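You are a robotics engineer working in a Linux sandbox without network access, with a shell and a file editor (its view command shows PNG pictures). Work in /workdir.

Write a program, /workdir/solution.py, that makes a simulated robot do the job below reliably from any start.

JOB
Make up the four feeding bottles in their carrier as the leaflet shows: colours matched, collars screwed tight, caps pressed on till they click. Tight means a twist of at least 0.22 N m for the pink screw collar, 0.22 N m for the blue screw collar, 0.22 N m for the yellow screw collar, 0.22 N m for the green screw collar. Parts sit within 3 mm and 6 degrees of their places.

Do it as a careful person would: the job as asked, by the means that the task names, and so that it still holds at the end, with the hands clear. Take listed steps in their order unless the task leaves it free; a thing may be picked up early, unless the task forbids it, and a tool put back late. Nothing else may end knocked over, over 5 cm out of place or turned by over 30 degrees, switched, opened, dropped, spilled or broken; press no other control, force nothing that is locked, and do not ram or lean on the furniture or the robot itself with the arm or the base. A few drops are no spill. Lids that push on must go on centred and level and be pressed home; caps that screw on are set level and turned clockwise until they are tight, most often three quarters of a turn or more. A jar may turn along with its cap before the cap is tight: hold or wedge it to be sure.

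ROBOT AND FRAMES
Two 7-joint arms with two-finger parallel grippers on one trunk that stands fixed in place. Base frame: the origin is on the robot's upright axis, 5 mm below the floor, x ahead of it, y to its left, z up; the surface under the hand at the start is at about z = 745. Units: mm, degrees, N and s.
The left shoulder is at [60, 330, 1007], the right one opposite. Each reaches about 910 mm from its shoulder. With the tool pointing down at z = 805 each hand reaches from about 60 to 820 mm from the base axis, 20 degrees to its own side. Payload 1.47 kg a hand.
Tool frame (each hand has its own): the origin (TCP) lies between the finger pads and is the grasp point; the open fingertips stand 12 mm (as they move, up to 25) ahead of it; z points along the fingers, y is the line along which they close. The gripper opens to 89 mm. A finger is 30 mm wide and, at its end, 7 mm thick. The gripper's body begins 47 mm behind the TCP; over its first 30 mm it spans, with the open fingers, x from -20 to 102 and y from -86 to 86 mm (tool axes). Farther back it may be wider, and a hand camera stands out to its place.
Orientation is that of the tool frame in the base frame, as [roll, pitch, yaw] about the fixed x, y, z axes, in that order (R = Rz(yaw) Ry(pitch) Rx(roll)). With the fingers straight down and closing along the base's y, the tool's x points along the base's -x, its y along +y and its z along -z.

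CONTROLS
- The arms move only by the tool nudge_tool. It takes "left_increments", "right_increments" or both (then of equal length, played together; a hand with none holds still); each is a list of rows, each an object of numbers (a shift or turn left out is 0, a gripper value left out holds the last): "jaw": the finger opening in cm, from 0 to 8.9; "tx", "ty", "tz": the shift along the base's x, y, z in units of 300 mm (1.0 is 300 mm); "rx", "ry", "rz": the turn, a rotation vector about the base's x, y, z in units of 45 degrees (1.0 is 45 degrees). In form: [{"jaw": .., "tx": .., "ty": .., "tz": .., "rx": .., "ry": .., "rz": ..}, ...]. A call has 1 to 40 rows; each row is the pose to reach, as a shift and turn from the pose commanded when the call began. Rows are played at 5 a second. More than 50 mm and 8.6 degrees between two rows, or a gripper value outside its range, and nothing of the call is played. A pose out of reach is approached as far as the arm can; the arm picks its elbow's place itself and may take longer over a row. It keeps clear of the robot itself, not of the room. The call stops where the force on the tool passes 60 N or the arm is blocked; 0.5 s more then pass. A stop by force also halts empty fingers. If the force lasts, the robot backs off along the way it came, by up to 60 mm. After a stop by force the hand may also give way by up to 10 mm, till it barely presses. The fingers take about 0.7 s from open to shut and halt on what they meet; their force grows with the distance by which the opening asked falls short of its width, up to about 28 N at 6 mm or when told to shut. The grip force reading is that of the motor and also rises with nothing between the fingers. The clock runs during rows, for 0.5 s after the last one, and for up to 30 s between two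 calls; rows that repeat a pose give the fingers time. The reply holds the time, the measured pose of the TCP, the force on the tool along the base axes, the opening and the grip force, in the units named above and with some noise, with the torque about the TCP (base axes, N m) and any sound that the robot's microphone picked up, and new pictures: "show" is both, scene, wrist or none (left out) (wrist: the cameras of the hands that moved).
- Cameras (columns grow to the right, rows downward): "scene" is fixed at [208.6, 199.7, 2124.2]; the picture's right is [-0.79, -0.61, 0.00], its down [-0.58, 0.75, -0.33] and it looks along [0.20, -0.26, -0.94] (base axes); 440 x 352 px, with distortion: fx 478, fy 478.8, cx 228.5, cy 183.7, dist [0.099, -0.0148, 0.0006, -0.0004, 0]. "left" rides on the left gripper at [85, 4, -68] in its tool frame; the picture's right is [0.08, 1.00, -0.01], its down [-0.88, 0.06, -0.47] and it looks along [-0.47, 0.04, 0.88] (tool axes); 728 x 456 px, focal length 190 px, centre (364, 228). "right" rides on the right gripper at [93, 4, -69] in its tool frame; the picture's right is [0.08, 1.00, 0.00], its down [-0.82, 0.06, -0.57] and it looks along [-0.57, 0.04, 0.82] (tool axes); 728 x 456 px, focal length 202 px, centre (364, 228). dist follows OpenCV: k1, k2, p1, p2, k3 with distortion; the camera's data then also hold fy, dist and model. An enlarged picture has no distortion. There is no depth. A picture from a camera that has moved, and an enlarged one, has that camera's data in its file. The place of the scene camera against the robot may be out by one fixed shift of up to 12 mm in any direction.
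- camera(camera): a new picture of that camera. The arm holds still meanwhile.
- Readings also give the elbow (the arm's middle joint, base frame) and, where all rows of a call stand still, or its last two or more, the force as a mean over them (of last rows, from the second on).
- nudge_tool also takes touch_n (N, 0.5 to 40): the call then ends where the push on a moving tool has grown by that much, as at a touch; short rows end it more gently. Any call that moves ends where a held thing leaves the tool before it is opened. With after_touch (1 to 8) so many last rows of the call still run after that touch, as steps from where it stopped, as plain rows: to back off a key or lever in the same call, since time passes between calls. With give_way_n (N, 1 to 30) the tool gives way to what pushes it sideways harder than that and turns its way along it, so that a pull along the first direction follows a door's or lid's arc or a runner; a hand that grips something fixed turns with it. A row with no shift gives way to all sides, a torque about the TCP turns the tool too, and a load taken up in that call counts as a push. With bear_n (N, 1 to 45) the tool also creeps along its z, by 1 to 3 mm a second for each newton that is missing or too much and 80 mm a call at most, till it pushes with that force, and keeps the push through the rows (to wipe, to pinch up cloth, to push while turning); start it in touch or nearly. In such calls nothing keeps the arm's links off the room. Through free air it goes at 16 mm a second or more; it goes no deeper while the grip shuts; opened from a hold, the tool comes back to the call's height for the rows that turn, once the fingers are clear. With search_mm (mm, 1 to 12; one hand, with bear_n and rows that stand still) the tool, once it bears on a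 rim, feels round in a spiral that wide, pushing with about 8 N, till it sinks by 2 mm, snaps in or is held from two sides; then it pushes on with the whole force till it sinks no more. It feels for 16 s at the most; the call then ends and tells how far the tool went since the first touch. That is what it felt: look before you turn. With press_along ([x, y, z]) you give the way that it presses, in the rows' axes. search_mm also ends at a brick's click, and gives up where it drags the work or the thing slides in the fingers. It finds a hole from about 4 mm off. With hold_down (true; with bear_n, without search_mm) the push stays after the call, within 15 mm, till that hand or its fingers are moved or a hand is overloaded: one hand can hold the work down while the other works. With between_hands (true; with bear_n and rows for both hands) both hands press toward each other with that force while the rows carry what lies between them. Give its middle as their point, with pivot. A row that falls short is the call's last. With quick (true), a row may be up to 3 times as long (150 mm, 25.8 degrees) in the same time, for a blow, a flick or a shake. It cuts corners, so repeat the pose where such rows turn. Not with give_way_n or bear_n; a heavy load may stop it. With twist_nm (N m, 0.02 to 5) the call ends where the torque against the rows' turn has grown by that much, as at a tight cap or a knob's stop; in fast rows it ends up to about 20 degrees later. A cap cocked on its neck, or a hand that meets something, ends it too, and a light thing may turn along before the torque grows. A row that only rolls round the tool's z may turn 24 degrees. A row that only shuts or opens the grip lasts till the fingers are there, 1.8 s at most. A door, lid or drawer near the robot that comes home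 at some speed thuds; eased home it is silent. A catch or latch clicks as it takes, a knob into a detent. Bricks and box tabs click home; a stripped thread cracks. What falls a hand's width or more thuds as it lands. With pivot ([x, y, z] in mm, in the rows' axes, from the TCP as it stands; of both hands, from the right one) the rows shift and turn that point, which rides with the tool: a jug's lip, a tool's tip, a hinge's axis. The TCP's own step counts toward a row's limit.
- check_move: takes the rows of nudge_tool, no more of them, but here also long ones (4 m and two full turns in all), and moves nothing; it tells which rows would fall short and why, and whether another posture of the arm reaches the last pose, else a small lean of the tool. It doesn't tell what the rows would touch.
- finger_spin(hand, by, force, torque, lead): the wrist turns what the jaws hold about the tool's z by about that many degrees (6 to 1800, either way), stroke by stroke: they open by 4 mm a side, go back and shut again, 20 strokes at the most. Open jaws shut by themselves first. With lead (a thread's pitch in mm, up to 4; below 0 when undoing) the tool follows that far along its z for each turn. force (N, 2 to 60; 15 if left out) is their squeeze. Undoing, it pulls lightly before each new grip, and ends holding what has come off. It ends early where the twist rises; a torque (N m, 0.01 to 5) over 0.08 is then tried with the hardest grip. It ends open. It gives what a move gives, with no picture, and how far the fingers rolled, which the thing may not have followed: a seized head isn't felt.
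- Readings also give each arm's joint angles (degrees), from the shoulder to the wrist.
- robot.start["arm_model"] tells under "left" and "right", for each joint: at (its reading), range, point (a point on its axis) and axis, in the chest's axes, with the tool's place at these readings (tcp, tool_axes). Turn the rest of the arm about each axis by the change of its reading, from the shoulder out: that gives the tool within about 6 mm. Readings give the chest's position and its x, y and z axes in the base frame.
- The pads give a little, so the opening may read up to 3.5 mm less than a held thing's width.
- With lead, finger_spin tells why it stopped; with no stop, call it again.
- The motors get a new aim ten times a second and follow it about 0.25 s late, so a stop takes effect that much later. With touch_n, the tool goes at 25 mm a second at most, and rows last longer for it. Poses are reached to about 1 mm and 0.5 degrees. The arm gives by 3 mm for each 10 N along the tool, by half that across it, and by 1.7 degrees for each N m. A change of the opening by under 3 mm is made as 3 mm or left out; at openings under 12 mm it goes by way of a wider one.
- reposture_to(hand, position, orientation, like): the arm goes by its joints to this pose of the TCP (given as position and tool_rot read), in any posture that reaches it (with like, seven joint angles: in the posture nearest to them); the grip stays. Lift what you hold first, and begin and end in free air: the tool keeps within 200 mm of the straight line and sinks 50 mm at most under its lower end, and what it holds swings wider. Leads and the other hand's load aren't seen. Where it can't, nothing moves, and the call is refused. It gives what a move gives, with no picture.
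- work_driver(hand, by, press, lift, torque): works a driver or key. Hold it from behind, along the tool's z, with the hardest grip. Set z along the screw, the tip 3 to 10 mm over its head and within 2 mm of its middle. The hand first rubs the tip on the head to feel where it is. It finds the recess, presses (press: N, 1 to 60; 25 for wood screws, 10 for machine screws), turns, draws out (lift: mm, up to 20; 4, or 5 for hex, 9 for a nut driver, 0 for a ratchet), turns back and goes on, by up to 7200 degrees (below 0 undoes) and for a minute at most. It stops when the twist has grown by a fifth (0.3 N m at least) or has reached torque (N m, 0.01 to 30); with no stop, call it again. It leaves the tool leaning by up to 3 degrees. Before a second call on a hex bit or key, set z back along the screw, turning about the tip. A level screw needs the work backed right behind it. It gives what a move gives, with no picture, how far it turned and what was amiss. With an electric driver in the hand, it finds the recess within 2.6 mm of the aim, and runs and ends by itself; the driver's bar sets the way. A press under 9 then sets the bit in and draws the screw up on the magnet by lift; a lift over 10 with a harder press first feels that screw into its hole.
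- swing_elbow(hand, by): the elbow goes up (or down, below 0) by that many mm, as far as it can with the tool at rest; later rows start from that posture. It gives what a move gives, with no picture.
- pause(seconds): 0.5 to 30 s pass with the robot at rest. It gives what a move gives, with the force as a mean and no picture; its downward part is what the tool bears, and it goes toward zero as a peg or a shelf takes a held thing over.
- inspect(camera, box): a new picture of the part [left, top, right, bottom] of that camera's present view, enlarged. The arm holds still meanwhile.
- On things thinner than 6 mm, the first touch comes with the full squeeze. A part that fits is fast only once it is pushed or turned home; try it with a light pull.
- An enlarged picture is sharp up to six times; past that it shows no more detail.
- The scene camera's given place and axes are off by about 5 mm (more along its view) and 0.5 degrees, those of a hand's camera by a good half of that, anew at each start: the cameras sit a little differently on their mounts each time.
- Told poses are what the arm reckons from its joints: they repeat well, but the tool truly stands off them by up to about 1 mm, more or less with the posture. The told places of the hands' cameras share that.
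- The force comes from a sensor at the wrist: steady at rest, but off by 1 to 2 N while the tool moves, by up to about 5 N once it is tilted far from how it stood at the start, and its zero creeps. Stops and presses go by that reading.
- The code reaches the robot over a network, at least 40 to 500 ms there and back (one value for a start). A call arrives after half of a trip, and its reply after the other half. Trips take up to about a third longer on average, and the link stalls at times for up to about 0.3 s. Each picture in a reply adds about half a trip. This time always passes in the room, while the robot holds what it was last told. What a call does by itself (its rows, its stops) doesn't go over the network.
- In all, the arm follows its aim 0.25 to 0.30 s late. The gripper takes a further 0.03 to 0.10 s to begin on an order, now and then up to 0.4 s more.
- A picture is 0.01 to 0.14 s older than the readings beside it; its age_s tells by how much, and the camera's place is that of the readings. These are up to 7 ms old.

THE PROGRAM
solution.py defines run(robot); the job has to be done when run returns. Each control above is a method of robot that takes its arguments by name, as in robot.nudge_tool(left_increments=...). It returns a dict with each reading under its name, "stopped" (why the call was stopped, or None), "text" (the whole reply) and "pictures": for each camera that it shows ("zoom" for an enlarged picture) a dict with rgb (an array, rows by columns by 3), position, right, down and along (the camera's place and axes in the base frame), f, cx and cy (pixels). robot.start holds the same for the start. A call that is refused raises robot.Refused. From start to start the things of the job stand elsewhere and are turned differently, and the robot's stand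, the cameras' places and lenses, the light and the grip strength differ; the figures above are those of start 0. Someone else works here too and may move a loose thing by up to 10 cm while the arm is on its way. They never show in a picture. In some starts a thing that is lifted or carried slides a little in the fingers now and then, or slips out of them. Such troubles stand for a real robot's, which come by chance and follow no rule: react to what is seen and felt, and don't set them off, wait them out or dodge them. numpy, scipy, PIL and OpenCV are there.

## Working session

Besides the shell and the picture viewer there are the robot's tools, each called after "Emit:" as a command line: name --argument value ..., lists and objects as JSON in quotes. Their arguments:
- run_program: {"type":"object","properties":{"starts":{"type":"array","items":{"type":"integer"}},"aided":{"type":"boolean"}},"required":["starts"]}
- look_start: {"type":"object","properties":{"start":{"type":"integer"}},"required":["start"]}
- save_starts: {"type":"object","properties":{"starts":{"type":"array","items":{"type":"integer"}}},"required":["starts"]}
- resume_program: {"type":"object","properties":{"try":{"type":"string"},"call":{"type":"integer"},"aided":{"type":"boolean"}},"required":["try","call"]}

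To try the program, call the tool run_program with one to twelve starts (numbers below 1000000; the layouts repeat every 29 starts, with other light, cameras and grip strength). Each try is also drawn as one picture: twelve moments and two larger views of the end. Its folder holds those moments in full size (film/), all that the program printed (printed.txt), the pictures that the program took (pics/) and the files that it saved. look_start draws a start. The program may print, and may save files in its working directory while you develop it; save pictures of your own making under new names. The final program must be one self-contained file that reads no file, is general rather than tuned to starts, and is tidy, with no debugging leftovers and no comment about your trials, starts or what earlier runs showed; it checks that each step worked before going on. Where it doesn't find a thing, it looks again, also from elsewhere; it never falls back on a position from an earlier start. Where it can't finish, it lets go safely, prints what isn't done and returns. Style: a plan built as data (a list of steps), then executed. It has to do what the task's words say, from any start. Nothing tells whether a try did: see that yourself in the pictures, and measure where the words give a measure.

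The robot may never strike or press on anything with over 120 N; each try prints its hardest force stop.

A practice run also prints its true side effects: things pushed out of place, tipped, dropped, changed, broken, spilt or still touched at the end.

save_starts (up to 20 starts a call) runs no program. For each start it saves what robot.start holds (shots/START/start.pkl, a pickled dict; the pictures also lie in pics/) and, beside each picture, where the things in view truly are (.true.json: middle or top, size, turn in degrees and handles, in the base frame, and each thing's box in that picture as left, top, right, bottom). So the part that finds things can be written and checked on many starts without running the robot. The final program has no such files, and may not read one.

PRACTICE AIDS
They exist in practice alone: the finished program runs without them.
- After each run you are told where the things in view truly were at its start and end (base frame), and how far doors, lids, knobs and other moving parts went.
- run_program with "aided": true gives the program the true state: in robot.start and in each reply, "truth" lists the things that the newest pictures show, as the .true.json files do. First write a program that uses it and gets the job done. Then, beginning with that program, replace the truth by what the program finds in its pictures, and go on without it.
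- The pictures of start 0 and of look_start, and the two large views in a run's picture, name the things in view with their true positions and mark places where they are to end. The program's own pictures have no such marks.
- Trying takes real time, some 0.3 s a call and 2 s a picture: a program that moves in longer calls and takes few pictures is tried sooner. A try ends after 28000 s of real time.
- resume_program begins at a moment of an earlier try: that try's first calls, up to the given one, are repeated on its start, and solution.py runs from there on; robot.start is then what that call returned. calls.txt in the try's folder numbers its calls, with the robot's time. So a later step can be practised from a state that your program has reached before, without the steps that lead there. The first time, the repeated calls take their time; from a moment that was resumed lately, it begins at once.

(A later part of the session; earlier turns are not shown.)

```bash
cd /workdir; cat dev/src/f_hand.py
```

```text
# ---------------------------------------------------------------- gripping and moving

# Bands that the fingers may take: (z that the fingertips reach, z of the band's other end, radius, cost).
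BANDS = {BOTTLE: ((64, 85, 26.4, 0), (26, 4, 27.35, 1)),
         TUBE: ((64.8, 73.5, 10.9, 0), (57, 70, 21.1, 0.3), (48, 72, 21.1, 1.2), (68, 56, 21.1, 1.5),
                (22, 52, 3.9, 0.8), (9, 39, 3.9, 0.8), (-4, 28, 3.9, 1), (44, 20, 3.9, 0.5), (24, 4, 3.9, 0.8)),
         TEAT: ((5, 16, 15.8, 0), (8, -3, 21, 1)),
         COLLAR: ((3.5, 16, 27.3, 0), (13, 0, 27.3, 1)),
         CAP: ((4.5, 17, 26.75, 0), (14, 0, 26.75, 1)),
         RING: ((8, 25, 32.4, 0),)}
ENDS = {TUBE: (56, 75.8, 4.3), COLLAR: (0, 23.1, 5), CAP: (0, 41, 0)}    # faces to pinch, and the radius reached
SUNK = {BOTTLE: 26, TUBE: 62}       # how much of a seated part is inside the one below it
HOLDING_BANDS = ((56, 85, 26.4, 0), (44, 85, 26.4, 0))
DROP = 16                           # the most that a part may be left to sink onto its seat
SQUEEZE = {TEAT: 4.5, CAP: 3.5}     # how far the jaws may close on parts that a hard grip would put out of round
TILTS = (0, 12, -12, 22, -22, 32, -32, 45, -45, 58, -58, 70, -70, 82, -82)
SPINS = np.arange(0, 360, 10)
RUN_UP = 45                         # from how far a hand goes along its fingers to a part that has fallen over
SPARE = 11                          # how much wider than a part the jaws open


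@dataclass(eq=False)
class Grip:
    part: Part              # in the tool frame
    width: float
    cost: float = 0.0
    proud: float = 0.0      # how far above its seat the part has to be let go

    def pose(self, part, y):
        """The tool pose that has this grip on a part, with the tool axis that crosses the part nearest to y."""
        across = X if abs(self.part.axis[1]) > 0.7 else Y
        R = frame(np.broadcast_to(part.axis, np.shape(y)), y) @ frame(self.part.axis, across).T
        return part.foot - R @ self.part.foot, R


def grips(part, bands=None, tilts=TILTS):
    """Grips on a part; a tilted finger reaches just as deep with its corner as a straight one."""
    found = []
    for (tip, end, radius, cost), tilt in product(bands or BANDS[part.kind], tilts):
        side, slope, width = np.copysign(1, tilt), np.tan(np.radians(abs(tilt))) + 1e-9, 2 * radius * part.size
        axis = np.sign(end - tip) * leaning(180 - tilt, 0)
        proud = max(SUNK.get(part.kind, 0) - tip, 0) * part.size if end > tip else np.inf
        deep = np.clip(0.17 * abs(end - tip) * (1 / slope - slope), -11, 15)
        shallow = [abs(end - tip) / 2 / slope - depth for depth in (8, 4.5) if not bands and abs(tilt) > 50]
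        for inset in [deep] + [inset for inset in shallow if inset > deep + 2.5]:
            reached = [-15 * side, 0, fingertip(width)] + inset * side * leaning(90 - tilt, 0)
            found.append(Grip(replace(part, foot=reached - axis * tip * part.size, axis=axis), width,
                              cost + abs(tilt) / 60 + (inset - deep) / 12, proud))
    return found


def end_grips(part):
    """Grips that close along a part's axis; they only serve to get it out of an awkward place."""
    if part.kind not in ENDS:
        return []
    low, high, radius = np.multiply(ENDS[part.kind], part.size)
    return [Grip(replace(part, foot=np.array([x, -side * (low + high) / 2, fingertip(high - low) + radius]), axis=side * Y),
                 high - low, 3 + abs(x) / 16, np.inf) for side, x in product((1, -1), (0, 8, -8))]


def pokes(part, z):
    """Grips that set the nearly shut fingertips on a part's axis at the height z."""
    return grips(part, ((z, z + 0.01, 7, 0),), TILTS[:7])


@dataclass(eq=False)
class Stance:
    """A hand's pose and posture for one grip."""
    hand: "Hand"
    grip: Grip
    p: np.ndarray
    R: np.ndarray
    q: np.ndarray
    spin: int
    cost: float

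    @cached_property
    def body(self):
        return self.hand.balls(self.p[None], self.R[None], self.q[None], self.grip.width + SPARE)[0]

    def balls(self, back=0, margin=0):
        """The hand and arm as balls, drawn back along the fingers, with a margin round all but the fingers."""
        return self.body - [*self.R[:, 2] * back, 0] + (self.body[:, 3:] > 8) * [0, 0, 0, margin]


class Hand:
    """One arm with its gripper and camera."""

    def __init__(self, robot, side):
        self.robot, self.side, self.sign = robot, side, 1 if side == "left" else -1
        self.chain, self.lens, self.held, self.clicks = Chain(robot.start, side), Lens(), None, 0
        self.note(robot.start)
        self.aim = self.p, self.R
        self.picture = robot.start["pictures"][side]
        self.camera = (self.picture["position"] - self.p) @ self.R
        self.camera_axes = self.R.T @ np.array([self.picture[k] for k in ("right", "down", "along")]).T

    def note(self, reply):
        self.p, rpy, q, self.force, self.torque, self.opening, self.squeeze = (
            np.array(reply[f"{self.side}_{name}"], float)
            for name in ("position", "tool_rot", "joint angles", "force", "torque", "opening", "grip_force"))
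        self.R, self.q = Rot.from_euler("xyz", rpy, degrees=True).as_matrix(), np.radians(q)
        self.reply = reply
        self.clicks += any(line.startswith("heard") and ("snap" in line or "click" in line) for line in reply["text"].splitlines())
        told(self, reply)  #dev

    @property
    def load(self):
        return self.held.part.carried(self.p, self.R)

    def balls(self, p, R, q=None, opening=None):
        """The gripper as balls at rows of poses, and the arm too where its posture is given."""
        opening = self.opening if opening is None else opening
        balls = carried(np.vstack([finger_balls(opening), palm_balls(opening, self.camera)]), p, R)
        return balls if q is None else np.concatenate([balls, arm_balls(self.chain, q)], 1)

    def hang(self, R):
        """How far the fingertips, or what they hold, reach below the TCP."""
        return max(25, -self.held.part.carried(0, R).cloud()[:, 2].min() if self.held else 0)

    def body(self):
        return self.balls(self.p[None], self.R[None], self.q[None])[0]

    def play(self, poses, jaw=None, loaded=False, **stops):
        """Run through poses, one a row; tells whether the last was reached without a stop."""
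        while poses:
            p, R = self.aim
            turns = Rot.from_matrix([pose[1] @ R.T for pose in poses[:40]]).as_rotvec(degrees=True)
            count = max(1, np.append(length(turns) > 110, True).argmax())
            rows = [dict(zip(("tx", "ty", "tz", "rx", "ry", "rz"), map(float, [*(pose[0] - p) / 300, *spin / 45])))
                    for pose, spin in zip(poses[:count], turns)]
            if jaw is not None:
                rows[0]["jaw"] = float(np.clip(jaw / 10, 0, 8.9))
            reply = self.robot.nudge_tool(**{f"{self.side}_increments": rows}, **stops)
            self.note(reply)
            (p, R), poses, jaw = poses[count - 1], poses[count:], None
            slip = Rot.from_matrix(self.R @ R.T).as_rotvec()
            if reply["stopped"] or self.fell_short() or (not loaded and (length(self.p - p) > 4 or length(slip) > 0.04)):
                log("   short", self.side, p, self.p, np.degrees(length(slip)))  #dev
                self.aim = self.p, self.R
                return False
            trust = 0 if loaded else 0.25
            self.aim = p + trust * (self.p - p), Rot.from_rotvec(trust * slip).as_matrix() @ R
        return True

    def go(self, p, R=None, pace=35, **options):
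        return self.play(paced([self.aim, (p, self.aim[1] if R is None else R)], pace), **options)

    def feel(self, p, R, way=Z, gently=10, touch=4.0):
        """Go to a pose against the given way, slowly at the last, until a touch; returns what is left to go."""
        slow = (p + way * np.clip((self.aim[0] - p) @ way, 0, gently), R)
        self.play(paced([self.aim, slow], 15) + paced([slow, (p, R)], 2.5), touch_n=touch)
        return (self.p - p) @ way

    def set_jaw(self, opening, **options):
        self.play([self.aim], jaw=opening, **options)

    def shut_on(self, grip, **options):
        """Shut the fingers, giving a soft part time to settle; open them again if what they feel is not the part."""
        squeeze = SQUEEZE.get(grip.part.kind)
        self.play([self.aim] * (6 if squeeze else 1), jaw=grip.width - squeeze if squeeze else 0, **options)
        log("grasp", grip.part.kind.name, "width %.1f opening %.1f force %.1f" % (grip.width, self.opening, self.squeeze)) if not options else 0  #dev
        if not (self.opening < grip.width + 2 if squeeze else abs(self.opening - grip.width) < 4.5 and self.squeeze > 8):
            self.set_jaw(max(grip.width, self.opening) + SPARE)
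            raise Trouble(f"the fingers missed the {grip.part.kind.name}")

    def let_go(self):
        self.set_jaw(self.held.width + SPARE + 1)
        self.held = None

    def back_off(self):
        """Let go of something that stands, and draw back a little so that it cannot cling to a finger."""
        self.set_jaw(self.opening + SPARE + 2)
        self.go(self.aim[0] - self.R[:, 2] * 12, pace=4)

    def check_load(self, doubt=False):
        """At any sign that a held part is gone, shut the fingers right up to learn whether it is."""
        signs = doubt or self.opening < 3.5 or any(word in self.reply["text"] for word in ("left the tool", "thud"))
        if self.held and signs:
            self.set_jaw(0)
            if self.opening < 3.5:
                name, self.held = self.held.part.kind.name, None
                raise Trouble(f"the {name} slipped out of the {self.side} hand")

    def obstructed(self):
        """Whether the last move ended against something."""
        return length(self.force) > 9 or any(word in self.reply["text"] for word in ("something outside", "passed its limit"))

    def fell_short(self):
        return "out of reach" in self.reply["text"]

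    def raise_elbow(self):
        """The arm picks its elbow's place itself and may let it sag on the way; swing it up again."""
        upright, strain = self.chain.solve(self.p[None], self.R[None])
        sag = np.subtract(*self.chain.forward(np.vstack([upright, self.q]))[2][:, 3, 2])
        if sag > 20 and strain[0] < np.inf:
            log("   sag", self.side, sag, np.degrees(self.q), np.degrees(upright[0]))  #dev
            self.note(self.robot.swing_elbow(hand=self.side, by=float(sag)))
            log("   swung", np.degrees(self.q), self.p - self.aim[0])  #dev

    def reposture(self, p, R, q):
        log("   reposture", self.side, p, np.degrees(self.q), np.degrees(q))  #dev
        self.note(self.robot.reposture_to(hand=self.side, position=p.tolist(), like=np.degrees(q).tolist(),
                                          orientation=Rot.from_matrix(R).as_euler("xyz", degrees=True).tolist()))
        self.aim = self.p, self.R

    def look(self, points, margin, blinds):
        """An enlarged picture that takes in the points with a margin round them; blinds are balls in the way."""
        local = ((np.atleast_2d(points) - self.p) @ self.R - self.camera) @ self.camera_axes
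        blinds = blinds[length(blinds[:, :3] - self.p - self.R @ self.camera) - blinds[:, 3] < length(local).mean() + 10]
        scale = self.picture["f"] / np.maximum(local[:, 2:], 30)
        pixels = local[:, :2] * scale + (self.picture["cx"], self.picture["cy"])
        size = np.array(self.picture["rgb"].shape[1::-1])
        low = np.clip((pixels - margin * scale).min(0), 0, size - 40)
        return self.zoom([*low, *np.clip((pixels + margin * scale).max(0), low + 40, size)], blinds)

    def load_view(self, view):
        """A view of the held part that allows for its being squeezed oval."""
        ratio = np.clip((self.opening + 0.3) / self.held.width, 0.75, 1) if self.held.part.kind in SQUEEZE else 1
        return view.unsqueezed(self.load.middle, self.R, ratio)

    def zoom(self, box, blinds):
        reply = self.robot.inspect(camera=self.side, box=[int(edge) for edge in box])
        return View(reply["pictures"]["zoom"], self.lens, blinds)


def paced(poses, pace, degrees=7.0):
    """Rows along a path of poses, no more than pace mm and so many degrees apart."""
    points, turns = np.array([pose[0] for pose in poses]), Rot.from_matrix([pose[1] for pose in poses])
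    rows = np.maximum(length(np.diff(points, axis=0)) / pace, np.degrees((turns[1:] * turns[:-1].inv()).magnitude()) / degrees)
    clock = np.r_[0, np.cumsum(rows + 1e-6)]
    ticks = np.linspace(0, clock[-1], int(np.ceil(clock[-1])) + 1)[1:]
    return list(zip(np.array([np.interp(ticks, clock, c) for c in points.T]).T, Slerp(clock, turns)(ticks).as_matrix()))


def outward(hand, point, tilt):
    """Tool axes that point down, tilted away from the hand's shoulder, with the camera on the far side."""
    away = point - hand.chain.points[0]
    return turn(Z, np.degrees(np.arctan2(away[1], away[0]))) @ turn(Y, -tilt) @ np.diag([1.0, -1, -1])


def gaps(tree, balls):
    """Least gap between each row of balls and a cloud of points."""
    return (np.minimum(tree.query(balls[..., :3], distance_upper_bound=balls[..., 3].max() + 25)[0], 99) - balls[..., 3]).min(1)


class Arms:
    """Both hands, moved clear of the scene and of each other."""

    def __init__(self, robot):
        self.hands = [Hand(robot, side) for side in ("left", "right")]
        self.scene = None

    def other(self, hand):
        return self.hands[hand is self.hands[0]]

    def home(self, hand):
        p = hand.chain.points[0] + [300, 210 * hand.sign, 20]
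        R = outward(hand, p, 10)
        return p, R, hand.chain.solve(p[None], R[None])[0][0]

    def park(self, hand):
        p, R, q = self.home(hand)
        if length(hand.p - p) > 20:
            self.travel(hand, p, R, q)

    def look(self, hand, points, margin):
        return hand.look(points, margin, np.vstack([h.body() for h in self.hands]))

    def stances(self, hand, part, choices, own=(), aloft=False):
        """Every clear and reachable way for a hand to have one of the grips on a part, best first."""
        level = unit(np.cross(Z, part.axis)) if 5 < part.tilt < 175 else Y
        around, stack = self.scene.obstacles([part, *own]), cKDTree(np.vstack([p.cloud() for p in (part, *own)]))
        itself, found = cKDTree(part.cloud()), []
        for grip in choices:
            p, R = grip.pose(part, turn(part.axis, SPINS) @ level)
            wide = grip.width + SPARE
            fingers = carried(np.vstack([finger_balls(grip.width), finger_balls(wide)]), p, R)
            palm = palm_balls(wide, hand.camera)
            palm = carried(np.vstack([palm, palm - [0, 0, RUN_UP, 0]]) if part.fallen and not aloft else palm, p, R)
            above = np.minimum(*((b[..., 2] - b[..., 3] - self.scene.floor(b)).min(1) - spare
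                                 for b, spare in ((fingers, 1.5), (palm, 4))))
            fits = np.flatnonzero((above > 0) & (R[:, 2, 2] < 0.05))
            if len(fits) and gaps(itself, fingers[:1])[0] > -1.5:
                room = np.minimum(gaps(around, fingers[fits]), gaps(around, palm[fits]) - 2)
                room = np.minimum(room, 4 * gaps(stack, palm[fits]) - 4)
                found += [Stance(hand, grip, p[i], R[i], None, SPINS[i], 3 * np.exp(-gap / 3) + R[i, 2, 1] ** 2 * (not aloft))
                          for i, gap in zip(fits, room) if gap > 1]
        if not found:
            return []
        p, R = np.array([s.p for s in found]), np.array([s.R for s in found])
        q, strain = hand.chain.solve(p, R)
        if not aloft:
            lifted, high = (hand.chain.solve(np.c_[p[:, :2], z], R, q, 20)[1]
                            for z in (p[:, 2] + 90, np.maximum(p[:, 2], self.scene.table + 235)))
            strain = np.maximum(strain, lifted) + 2 * np.isinf(high)
            idle = self.other(hand)
            parked = idle.balls(*(a[None] for a in self.home(idle)))[0]
            strain[gap_between(bulky(hand.balls(p, R, q)), bulky(parked)) < 50] = np.inf
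        arm = arm_balls(hand.chain, q)
        strain[np.minimum(gaps(around, arm), (arm[..., 2] - arm[..., 3]).min(1) - self.scene.table) < 20] = np.inf
        found = [replace(s, q=q[i], cost=s.cost + 0.6 * strain[i]) for i, s in enumerate(found) if strain[i] < np.inf]
        return sorted(found, key=lambda s: s.cost + s.grip.cost)

    def room(self, hand, p, R, around):
        """Clearance of a hand and its load at rows of poses."""
        balls = hand.balls(p, R, opening=hand.opening if hand.held else 70)
        if hand.held:
            points = hand.held.part.cloud()[::23]
            balls = np.concatenate([balls, carried(np.c_[points, np.full(len(points), 6.0)], p, R)], 1)
        return np.minimum(gaps(around, balls), gap_between(balls, self.other(hand).body()))

    def travel(self, hand, p, R, q=None, jaw=None):
        """Go straight up, across at a clear height with the wrist turning as its joints allow, and down."""
        q = hand.chain.solve(p[None], R[None])[0][0] if q is None else q
        around, routes = self.scene and self.scene.obstacles(), []
        ends = np.array([hand.aim[0], p])
        lowest = ends[:, 2].max()
        if around:
            far = length((p - hand.p)[:2]) > 130
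            lowest = self.scene.table + 135 * self.scene.size + hand.hang(hand.R) if far else ends[:, 2].min()
        for level in lowest + np.arange(0, 220, 15):
            ends[:, 2] = np.maximum(ends[:, 2], level)
            line, turns = hand.chain.swing(ends, np.array([hand.aim[1], R]), [hand.q, q])
            line[:, 2] = np.maximum(line[:, 2], np.linspace(*line[[0, -1], 2], len(line)))
            routes.append((self.room(hand, line, turns, around).min() if around else np.inf, line, turns))
            if routes[-1][0] > 12:
                break
        room, line, turns = max(routes, key=lambda route: route[0])
        if room < 3:
            raise Trouble(f"the {hand.side} hand has no clear way")
        rise, cross = paced([hand.aim, (line[0], turns[0])], 35), paced(list(zip(line, turns)), 42)
        sink = paced([cross[-1], (p, R)], 35)
        arrived = hand.play(rise + cross + sink + sink[-1:], jaw=jaw)
        hand.check_load()
        if not arrived and hand.obstructed():
            raise Trouble(f"the {hand.side} hand was held up on its way")
        hand.raise_elbow()
        if not arrived:
            if hand.p[2] > line[0, 2] - 15:
                hand.reposture(line[-1] + Z * 30, R, q)
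            if length((hand.p - p)[:2]) > 25 or not hand.go(p, R):
                raise Trouble(f"the {hand.side} hand did not reach its goal")
            hand.check_load()

    def hover(self, stance, target, jaw=None, slant=0, elsewhere=False):
        """Travel to a clear spot near a stance from which the camera sees a target past the fingers.

        Where there is a choice, it also sees what the target stands on, at some slant from the vertical.
        """
        hand, R = stance.hand, stance.R
        back = -unit((R[:, 0] + R[:, 2] * (R[2, 0] > 0)) * [1, 1, 0])
        offsets = grid(np.arange(30, 260, 10), np.arange(-60, 181, 15), np.arange(-90, 91, 30))
        spots = stance.p + offsets @ [Z, back, np.cross(Z, back)]
        eyes, base = spots + R @ hand.camera, np.minimum(target, [np.inf, np.inf, self.scene.table + 45])
        flaws = [angle(base - eyes, R @ hand.camera_axes[:, 2]) - 42, slant - angle(eyes - target, Z),
                 (60 - length(spots - hand.p)) * elsewhere]
        spots = spots[np.argsort(np.abs(offsets) @ [1, 1, 2.5] + 8 * np.maximum(flaws, 0).sum(0))]
        sight = (target - spots) @ R - hand.camera
        blinds = np.vstack([finger_balls(jaw or hand.opening), palm_balls(jaw or hand.opening, hand.camera)[:-2]])
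        rays = blinds[:, :3] - hand.camera
        beside = angle(sight[:, None], rays) - np.degrees(blinds[:, 3] / length(rays))
        good = (beside.min(1) > 7) & (angle(sight, Z * 22 - hand.camera) > 19) & (angle(sight, hand.camera_axes[:, 2]) < 40)
        near = [part for part in self.scene.loose + self.scene.stacked() if length((part.foot - target)[:2]) < 170]
        top = max([target[2]] + [part.cloud()[:, 2].max() for part in near])
        spots = spots[good & (spots[:, 2] > top + 14 + hand.hang(R))][:200]
        if len(spots):
            turns = np.broadcast_to(R, (len(spots), 3, 3))
            strain = hand.chain.solve(spots, turns, [stance.q] * len(spots), 20)[1]
            spots = spots[(self.room(hand, spots, turns, self.scene.obstacles()) > 12) & (strain < np.inf)]
        if not len(spots):
            raise Trouble("there is no clear spot to look from")
        self.travel(hand, spots[0], R, stance.q, jaw)

    def lower(self, hand, p, R, way=Z, **options):
        """From a hover, go over a pose and feel down to it, lastly against a way; returns what is left to go."""
        entry = p + way * RUN_UP
        path = [hand.aim, (np.r_[entry[:2], hand.aim[0][2]], R)] + [(entry, R)] * bool(way[2] < 0.999)
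        if not hand.play(paced(path, 20)):
            hand.check_load()
            raise Trouble(f"the {hand.side} hand did not get over its goal")
        left = hand.feel(p, R, way, **options)
        hand.check_load()
        return left

    def lift(self, hand, rise):
        start = hand.aim[0], hand.aim[1]
        clear, top = (start[0] + Z * min(rise, 36), start[1]), (start[0] + Z * rise, start[1])
        hand.play(paced([start, clear], 12) + paced([clear, top], 30))
        hand.check_load()
```

```bash
cd /workdir; cat dev/src/a_head.py dev/src/b_parts.py dev/src/e_scene.py
```

```text
"""Make up four feeding bottles in their carrier.

The hand cameras find the parts by matching the outlines of their known shapes. The parts are then
stacked in the leaflet's order; one hand holds each bottle while the other screws its collar tight,
and each cap is pressed until it clicks. Lengths are in mm, forces in N, twists in N m.
"""
from collections import Counter
from copy import copy
from dataclasses import dataclass, field, replace
from functools import cached_property, lru_cache
from itertools import permutations, product

import cv2
import numpy as np
from scipy.optimize import least_squares, linear_sum_assignment
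from scipy.spatial import Delaunay, cKDTree
from scipy.spatial.transform import Rotation as Rot, Slerp

X, Y, Z = np.eye(3)


class Trouble(Exception):
    """A step did not work out."""


class Rethink(Trouble):
    """A step did not work out, but how things stand is known: it can be planned anew without a survey."""


# ---------------------------------------------------------------- geometry

def unit(v):
    v = np.asarray(v, float)
    return v / np.maximum(np.linalg.norm(v, axis=-1, keepdims=True), 1e-9)


def length(v):
    return np.linalg.norm(v, axis=-1)


def turn(axis, degrees):
    """Rotation matrix (or a stack of them) about an axis."""
    return Rot.from_rotvec(np.multiply.outer(np.radians(degrees), unit(axis))).as_matrix()


def angle(a, b):
    return np.degrees(np.arccos(np.clip(np.sum(unit(a) * unit(b), -1), -1, 1)))


def frame(z, y=(0.01, 1.0, 0.001)):
    """Axes (as columns) with the given z, and a y as near as can be to the given one."""
    x = unit(np.cross(y, z))
    return np.stack([x, np.cross(z, x), z], -1)


def leaning(tilt, heading):
    """Unit vectors that lean from the vertical by tilt toward heading (degrees)."""
    tilt, heading = np.broadcast_arrays(np.radians(tilt), np.radians(heading))
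    return np.stack([np.sin(tilt) * np.cos(heading), np.sin(tilt) * np.sin(heading), np.cos(tilt)], -1)


def along_line(corners, step):
    """Points at most a step apart along a line through the corners."""
    corners = np.asarray(corners, float)
    runs = [np.linspace(a, b, int(length(b - a) / step) + 1, endpoint=False) for a, b in zip(corners, corners[1:])]
    return np.vstack(runs + [corners[-1:]])


def grid(*axes):
    return np.stack(np.meshgrid(*axes, indexing="ij"), -1).reshape(-1, len(axes)).astype(float)


# ---------------------------------------------------------------- the parts

@dataclass(frozen=True)
class Kind:
    """A round part at its nominal size, with z measured from its foot."""
    name: str
    profile: tuple          # (radius, z) round its opaque cross-section, going up on the outside
    core: tuple             # (radius, z) of a circle that shows its colour from any side
    tilts: tuple = ()       # the tilts at which it can lie when it is not upright
    clear: tuple = ()       # (radius, z) up the outside of a see-through portion


BOTTLE = Kind("bottle", ((25.1, 0), (27.35, 2.5), (27.35, 46), (26.3, 46), (24.8, 4)), (26.5, 23), (90, 180),
              ((26.3, 46), (26.4, 85.5), (21.7, 94.5), (21.5, 110), (18.8, 110), (18.8, 100)))
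TUBE = Kind("tube", ((0, 0), (3.9, 0), (3.9, 56), (15.5, 56), (17.7, 58.5), (17.7, 61.6), (21.1, 61.6), (21.1, 63.8),
                     (10.9, 63.8), (10.9, 73.5), (9.1, 75.8), (0, 75.8)), (11, 63), (75, 86, 112, 135, 157, 180))
TEAT = Kind("teat", ((12, 0), (20.6, 0), (21.1, 3), (15.8, 3), (15.8, 16.2), (12, 20), (6, 25), (5.3, 27.5),
                     (5.9, 32.6), (4.5, 37.6), (0, 37.6), (0, 20), (12, 15)), (10, 8), (113, 180))
COLLAR = Kind("collar", ((22.7, 0), (27.3, 0), (27.3, 16), (23.7, 16), (23.7, 21.3), (22.4, 23.1),
                         (16.5, 23.1), (16.6, 22.4), (22.7, 20)), (23, 16), (90, 180))
CAP = Kind("cap", ((24.6, 0), (26.75, 0), (26.75, 17), (21.8, 37), (18.8, 41), (0, 41), (0, 39), (18, 39), (24.6, 17)),
           (14, 22), (90, 107, 180))
RING = Kind("ring", ((28.3, 0), (32.4, 0), (32.4, 25.5), (28.3, 24)), (30.3, 20))
POST = Kind("post", ((4.4, 0), (8, 0), (8, 30), (4.4, 30)), (7, 15))

HUES = {"pink": 340, "blue": 212, "green": 102, "yellow": 45, "latex": 33, "teal": 186}
COLOURS = ("pink", "blue", "green", "yellow")
PLATE, PITCH, TRAY_FLOOR, TRAY_RIM = 10, 46, 4, 12
CARRIER, TRAY, POSTS = (180, 180), (288, 269), ((102, 0), (34, -42))
LEAFLET, LEAFLET_LEAN = (400, 290), 27
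SEATS = {BOTTLE: 0, TUBE: 48.2, TEAT: 112, COLLAR: 104, CAP: 115}      # feet above the bottle's foot
TIGHT_SEAT, LEAD = 99, 4.0                                             # of the collar and its thread


@dataclass(eq=False)
class Part:
    kind: Kind
    foot: np.ndarray
    axis: np.ndarray
    size: float
    colour: str = None
    match: float = 0.0      # the share of its outline that the latest pictures showed

    def at(self, z):
        """The point of its axis at a nominal height above its foot."""
        return self.foot + self.axis * z * self.size

    @property
    def middle(self):
        return self.at(height(self.kind) / 2)

    @property
    def tilt(self):
        return angle(self.axis, Z)

    @property
    def fallen(self):
        return self.tilt > 20

    def cloud(self):
        return self.foot + skin(self.kind) * self.size @ frame(self.axis).T

    def moved(self, shift, lean=(0, 0)):
        """A copy shifted, and leant about its middle by two angles in degrees."""
        axis = unit(frame(self.axis) @ [*np.radians(lean), 1])
        return replace(self, foot=self.middle + shift - axis * length(self.middle - self.foot), axis=axis)

    def carried(self, p, R):
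        """A copy turned by R and then shifted by p."""
        return replace(self, foot=p + R @ self.foot, axis=R @ self.axis)

    def hides(self, points, eye):
        """Which points this part hides from an eye."""
        axes = frame(self.axis) / self.size
        return hidden(self.kind, (points - self.foot) @ axes, (eye - self.foot) @ axes)


def height(kind):
    return max(z for _, z in kind.profile + kind.clear)


def rest_height(kind, tilt):
    """Nominal height of a part's foot above the floor that it lies on at a tilt."""
    return -min(z * np.cos(np.radians(tilt)) - r * np.sin(np.radians(tilt)) for r, z in kind.profile + kind.clear)


def circle(radius, step):
    return leaning(90, np.linspace(0, 360, int(2 * np.pi * radius / step) + 1, endpoint=False))


@lru_cache(None)
def skin(kind):
    return np.vstack([circle(r, 3) * r + Z * z for line in (kind.profile, kind.clear) if line
                      for r, z in along_line(line, 3)])


@lru_cache(None)
def section(kind):
    """The opaque cross-section as a mask at four cells a millimetre, indexed by z and radius."""
    mask = np.zeros((500, 160), np.uint8)
    cv2.fillPoly(mask, [np.int32(np.round(np.array(kind.profile) * 4 + [0, 4]))], 1)
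    return cv2.erode(mask, np.ones((3, 3))) > 0


def hidden(kind, points, eye):
    """Which points lie behind a part as seen from an eye, all in the part's own frame."""
    rays = points[:, None] + unit(eye - points)[:, None] * np.arange(1, 130, 1.2)[:, None]
    z = np.clip(rays[..., 2] * 4 + 4.5, 0, 499).astype(int)
    r = np.minimum(np.hypot(rays[..., 0], rays[..., 1]) * 4 + 0.5, 159).astype(int)
    return section(kind)[z, r].any(1)


def outline(kind, eye):
    """Points and tangents of the rims and flanks that show to an eye at (x, 0, z) in the part's frame."""
    points, tangents = [], []
    for line in (kind.profile + kind.profile[:2], kind.clear):
        line = np.reshape(line, (-1, 2))
        for before, (r, z), after in zip(line, line[1:], line[2:]):
            runs = unit([(r, z) - before, after - (r, z)])
            ring = circle(r, 2)
            facing = np.outer(ring[:, 0] * eye[0] - r, runs[:, 1]) - runs[:, 0] * (eye[2] - z) > 0
            shows = facing.any(1) & (r > 0) & ((angle(*runs) > 50) | ~facing.all(1))
            points.append(ring[shows] * r + Z * z)
            tangents.append(np.cross(Z, ring[shows]))
            graze = (r + runs[0, 0] * (eye[2] - z) / (runs[0, 1] + 1e-9)) / (eye[0] + 1e-9)
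            for side in (1, -1) if abs(graze) < 0.97 else ():
                plane = np.array([[graze, side * np.sqrt(1 - graze ** 2), 0], Z])
                points.append(along_line([before, (r, z)], 1.5)[1:-1] @ plane)
                tangents.append(np.tile(runs[0] @ plane, (len(points[-1]), 1)))
    points, tangents = np.vstack(points), np.vstack(tangents)
    shown = ~hidden(kind, points, np.asarray(eye, float))
    return points[shown], tangents[shown]


@lru_cache(None)
def outlines(kind):
    """Forty outline points and tangents for every five degrees between the part's axis and the eye."""
    table = []
    for eye in leaning(np.arange(2.5, 185, 5), 0) * 350 + Z * height(kind) / 2:
        points, tangents = outline(kind, np.abs(eye) * [1, 0, np.sign(eye[2])])
        picks = np.linspace(0, len(points) - 1, 40).astype(int)
        table.append((points[picks], tangents[picks]))
    return np.float32(table)


# ---------------------------------------------------------------- the work place

def own_colour(kind, pocket):
    """The colour of the part of a kind that belongs in a pocket."""
    return {TUBE: "teal", TEAT: "latex", CAP: None}.get(kind, pocket)


def rectangle(sides, step):
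    return along_line(np.array([(1, 1, 0), (-1, 1, 0), (-1, -1, 0), (1, -1, 0), (1, 1, 0)]) * [*sides, 0] / 2, step)


def within(points, centre, yaw, sides):
    return (np.abs((points[..., :2] - centre[:2]) @ turn(Z, yaw)[:2, :2]) < np.divide(sides, 2)).all(-1)


def overlap(a, b):
    """Whether two sightings claim the same room."""
    room = 22 if TUBE in (a.kind, b.kind) else 30
    return min(length(a.middle - b.middle), length(a.at(a.kind.core[1]) - b.at(b.kind.core[1]))) < room


def sits(part, seat):
    """Whether a part is level and down on its seat, or so near it that screwing or pressing does the rest."""
    off = part.at(part.kind.core[1]) - seat.at(part.kind.core[1])
    proud, tilt = {COLLAR: (9, 12), CAP: (5.5, 6)}.get(part.kind, (3, 5))
    return length(off[:2]) < 10 and off[2] < proud and part.tilt < tilt


class Scene:
    """Everything known about the table top."""

    def __init__(self, carrier):
        self.carrier, self.table, self.size = carrier, carrier.centre[2], carrier.size
        self.trays, self.leaflet, self.pockets = [], None, {}
        self.loose, self.doubted = [], []
        self.stacks = {colour: [] for colour in COLOURS}

    def ring(self, colour):
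        return replace(self.carrier.rings()[self.pockets[colour]], colour=colour)

    def seat(self, kind, colour):
        """A part as it is to sit in the pocket of a colour."""
        base = self.ring(colour).foot
        if self.stacks[colour]:
            base[:2] = self.stacks[colour][0].foot[:2]
        return Part(kind, base + Z * SEATS[kind] * self.size, Z, self.size, own_colour(kind, colour))

    def stacked(self, but=None):
        return [part for colour, stack in self.stacks.items() if colour != but for part in stack]

    def move_carrier(self, carrier):
        carrier = replace(carrier, yaw=(carrier.yaw - self.carrier.yaw + 45) % 90 - 45 + self.carrier.yaw,
                          centre=np.r_[carrier.centre[:2], self.table], size=self.size)
        shifts = [new.foot - old.foot for new, old in zip(carrier.rings(), self.carrier.rings())]
        self.stacks = {colour: [part.moved(shifts[self.pockets[colour]]) for part in stack]
                       for colour, stack in self.stacks.items()}
        self.carrier = carrier

    def on_tray(self, points, margin=0):
        return np.any([within(points, *tray, np.multiply(TRAY, self.size) + 2 * margin) for tray in self.trays], 0)

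    def on_carrier(self, points):
        return within(points, self.carrier.centre, self.carrier.yaw, np.multiply(CARRIER, self.size))

    def floor(self, points):
        return self.table + self.size * np.maximum(TRAY_FLOOR * self.on_tray(points), PLATE * self.on_carrier(points))

    def grounded(self, part):
        """A sighting, raised if need be so that it does not reach into what it rests on."""
        points = part.cloud()
        return part.moved(Z * max(0, self.floor(points).min() - points[:, 2].min()))

    def fixtures(self):
        """Points on the trays' rims and posts and on the leaflet."""
        rim = rectangle(TRAY, 3) + Z * TRAY_RIM
        tray = np.vstack([rim, *(skin(POST) + [*post, TRAY_FLOOR] for post in POSTS)]) * self.size
        sheet = grid(np.arange(-LEAFLET[0] / 2 - 8, LEAFLET[0] / 2 + 9, 4), np.arange(0, LEAFLET[1], 4))
        pieces = [(tray, pose) for pose in self.trays] + [(sheet @ [Y, leaning(LEAFLET_LEAN, 0)], self.leaflet)]
        return np.vstack([centre + points @ turn(Z, yaw).T for points, (centre, yaw) in pieces])

    def obstacles(self, but=()):
        parts = [part for part in self.loose + self.stacked() + self.carrier.rings()
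                 if not any(part.kind is own.kind and overlap(part, own) for own in but)]
        return cKDTree(np.vstack([self.fixtures(), *(part.cloud() for part in parts)]), compact_nodes=False,
                       balanced_tree=False)

    def find_fixtures(self, views):
        """Find the trays by their rims, and the leaflet's foot as a pale strip behind the coloured table."""
        def draw_paper(view, pixels):
            return np.clip((0.2 - view.read(view.hsv()[1], pixels)) / 0.05, -1, 1)

        cells = np.dstack(np.meshgrid(np.arange(*CHART[0], CELL), np.arange(*CHART[1], CELL)))
        edges = chart(views, self.table + TRAY_RIM * self.size, draw_edges)
        rim = rectangle(TRAY, CELL)[:, :2] * self.size
        found = [stamp_on(edges, rim[1:], -unit(np.diff(rim, axis=0)).dot([1, 1j]) ** 2, np.arange(-50, 50, 1.0),
                          side * (cells[..., 1] - self.carrier.centre[1]) > 60) for side in (1, -1)]
        strip = grid(np.arange(3, 20, CELL), np.arange(-LEAFLET[0] / 2, LEAFLET[0] / 2, CELL))
        beside = grid(np.arange(3, 30, CELL), LEAFLET[0] / 2 + np.arange(6, 90, CELL)) @ [[1, 0.6], [0, 1]]
        points = np.vstack([strip, strip * [-1, 1], beside, beside * [1, -1]])
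        self.trays = [(np.r_[place, self.table], yaw) for _, place, yaw in found]
        _, place, yaw = stamp_on(chart(views, self.table, draw_paper), points,
                                 np.where(np.arange(len(points)) < len(strip), 1.5, -1.0), np.arange(-45, 45, 1.0),
                                 ~self.on_tray(cells, 10))
        self.leaflet = np.r_[place, self.table], yaw

    def name_pockets(self, views):
        rings = np.array([core_points(RING, self.size, ring.foot, Z) for ring in self.carrier.rings()])
        shares = [colour_share(views, [view.likeness(colour) for view in views], rings).mean(1) for colour in COLOURS]
        self.pockets = dict(zip(COLOURS, linear_sum_assignment(shares, maximize=True)[1]))

    def sightings(self, views, kind, colour, count):
        """Fitted sightings of a kind of part; lying poses are tried unless enough stand plainly upright."""
        spots = grid(np.arange(200, 1020, 2.5), np.arange(-720, 720, 2.5), [0])
        spots[:, 2] = self.floor(spots)
        spots = spots[sum(view.trust(spots) for view in views) > 0.15]
        found = []
        for tilts in ((0,), kind.tilts):
            for guess in search(views, kind, self.size, colour, spots, tilts, 2 * count + 3):
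                near = sorted(views, key=lambda view: -view.trust(guess.middle))[:3]
                part = refit(near, guess, (2, 2, 2 if guess.tilt else 0.5), 5 if guess.tilt or kind is TUBE else 0.01)
                doubts = sum(p.kind is kind and overlap(p, part) and angle(p.axis, part.axis) < 25 for p in self.doubted)
                if not any(overlap(part, other) for other in self.stacked()):
                    found.append(replace(self.grounded(part), match=np.sqrt(part.match * max(guess.match, 0)) - 0.1 * doubts))
            if sum(part.match > (0.4 if kind is BOTTLE else 0.48) for part in found) >= count:
                break
        return found

    def perched(self, views):
        """Add to the stacks what is seen to sit on them, and return what is seen to sit on them badly."""
        found = []
        for colour, stack in self.stacks.items():
            if 0 < len(stack) < len(SEATS):
                seat = self.seat(list(SEATS)[len(stack)], colour)
                near = sorted(views, key=lambda view: -view.trust(seat.middle))[:2]
                part = plainer(*(refit(near, seat, *spread, self.stacked()) for spread in (((2, 2, 1), 1), ((4, 4, 5), 8))))
                if shows(near, part, 0.7):
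                    if sits(part, seat):
                        stack.append(seat)
                    else:
                        found.append(part)
        return found

    def take_stock(self, views, kinds):
        """Find the parts of these kinds that are not known to be in place."""
        found = self.perched(views)
        wanted = Counter((kind, own_colour(kind, colour)) for kind in kinds for colour, stack in self.stacks.items()
                         if kind not in [part.kind for part in stack])
        found += [part for (kind, colour), count in wanted.items() for part in self.sightings(views, kind, colour, count)]
        self.loose = []
        for part in sorted(found, key=lambda part: -part.match):
            if part.match > 0.25 and wanted[part.kind, part.colour] and not any(overlap(part, p) for p in self.loose):
                wanted[part.kind, part.colour] -= 1
                self.loose.append(part)
        for part in self.loose:  #dev
            log("stock", part.kind.name, part.colour, part.middle, "tilt %.0f match %.2f" % (part.tilt, part.match))  #dev
        log("missing", [(k[0].name, k[1], n) for k, n in wanted.items() if n])  #dev
```

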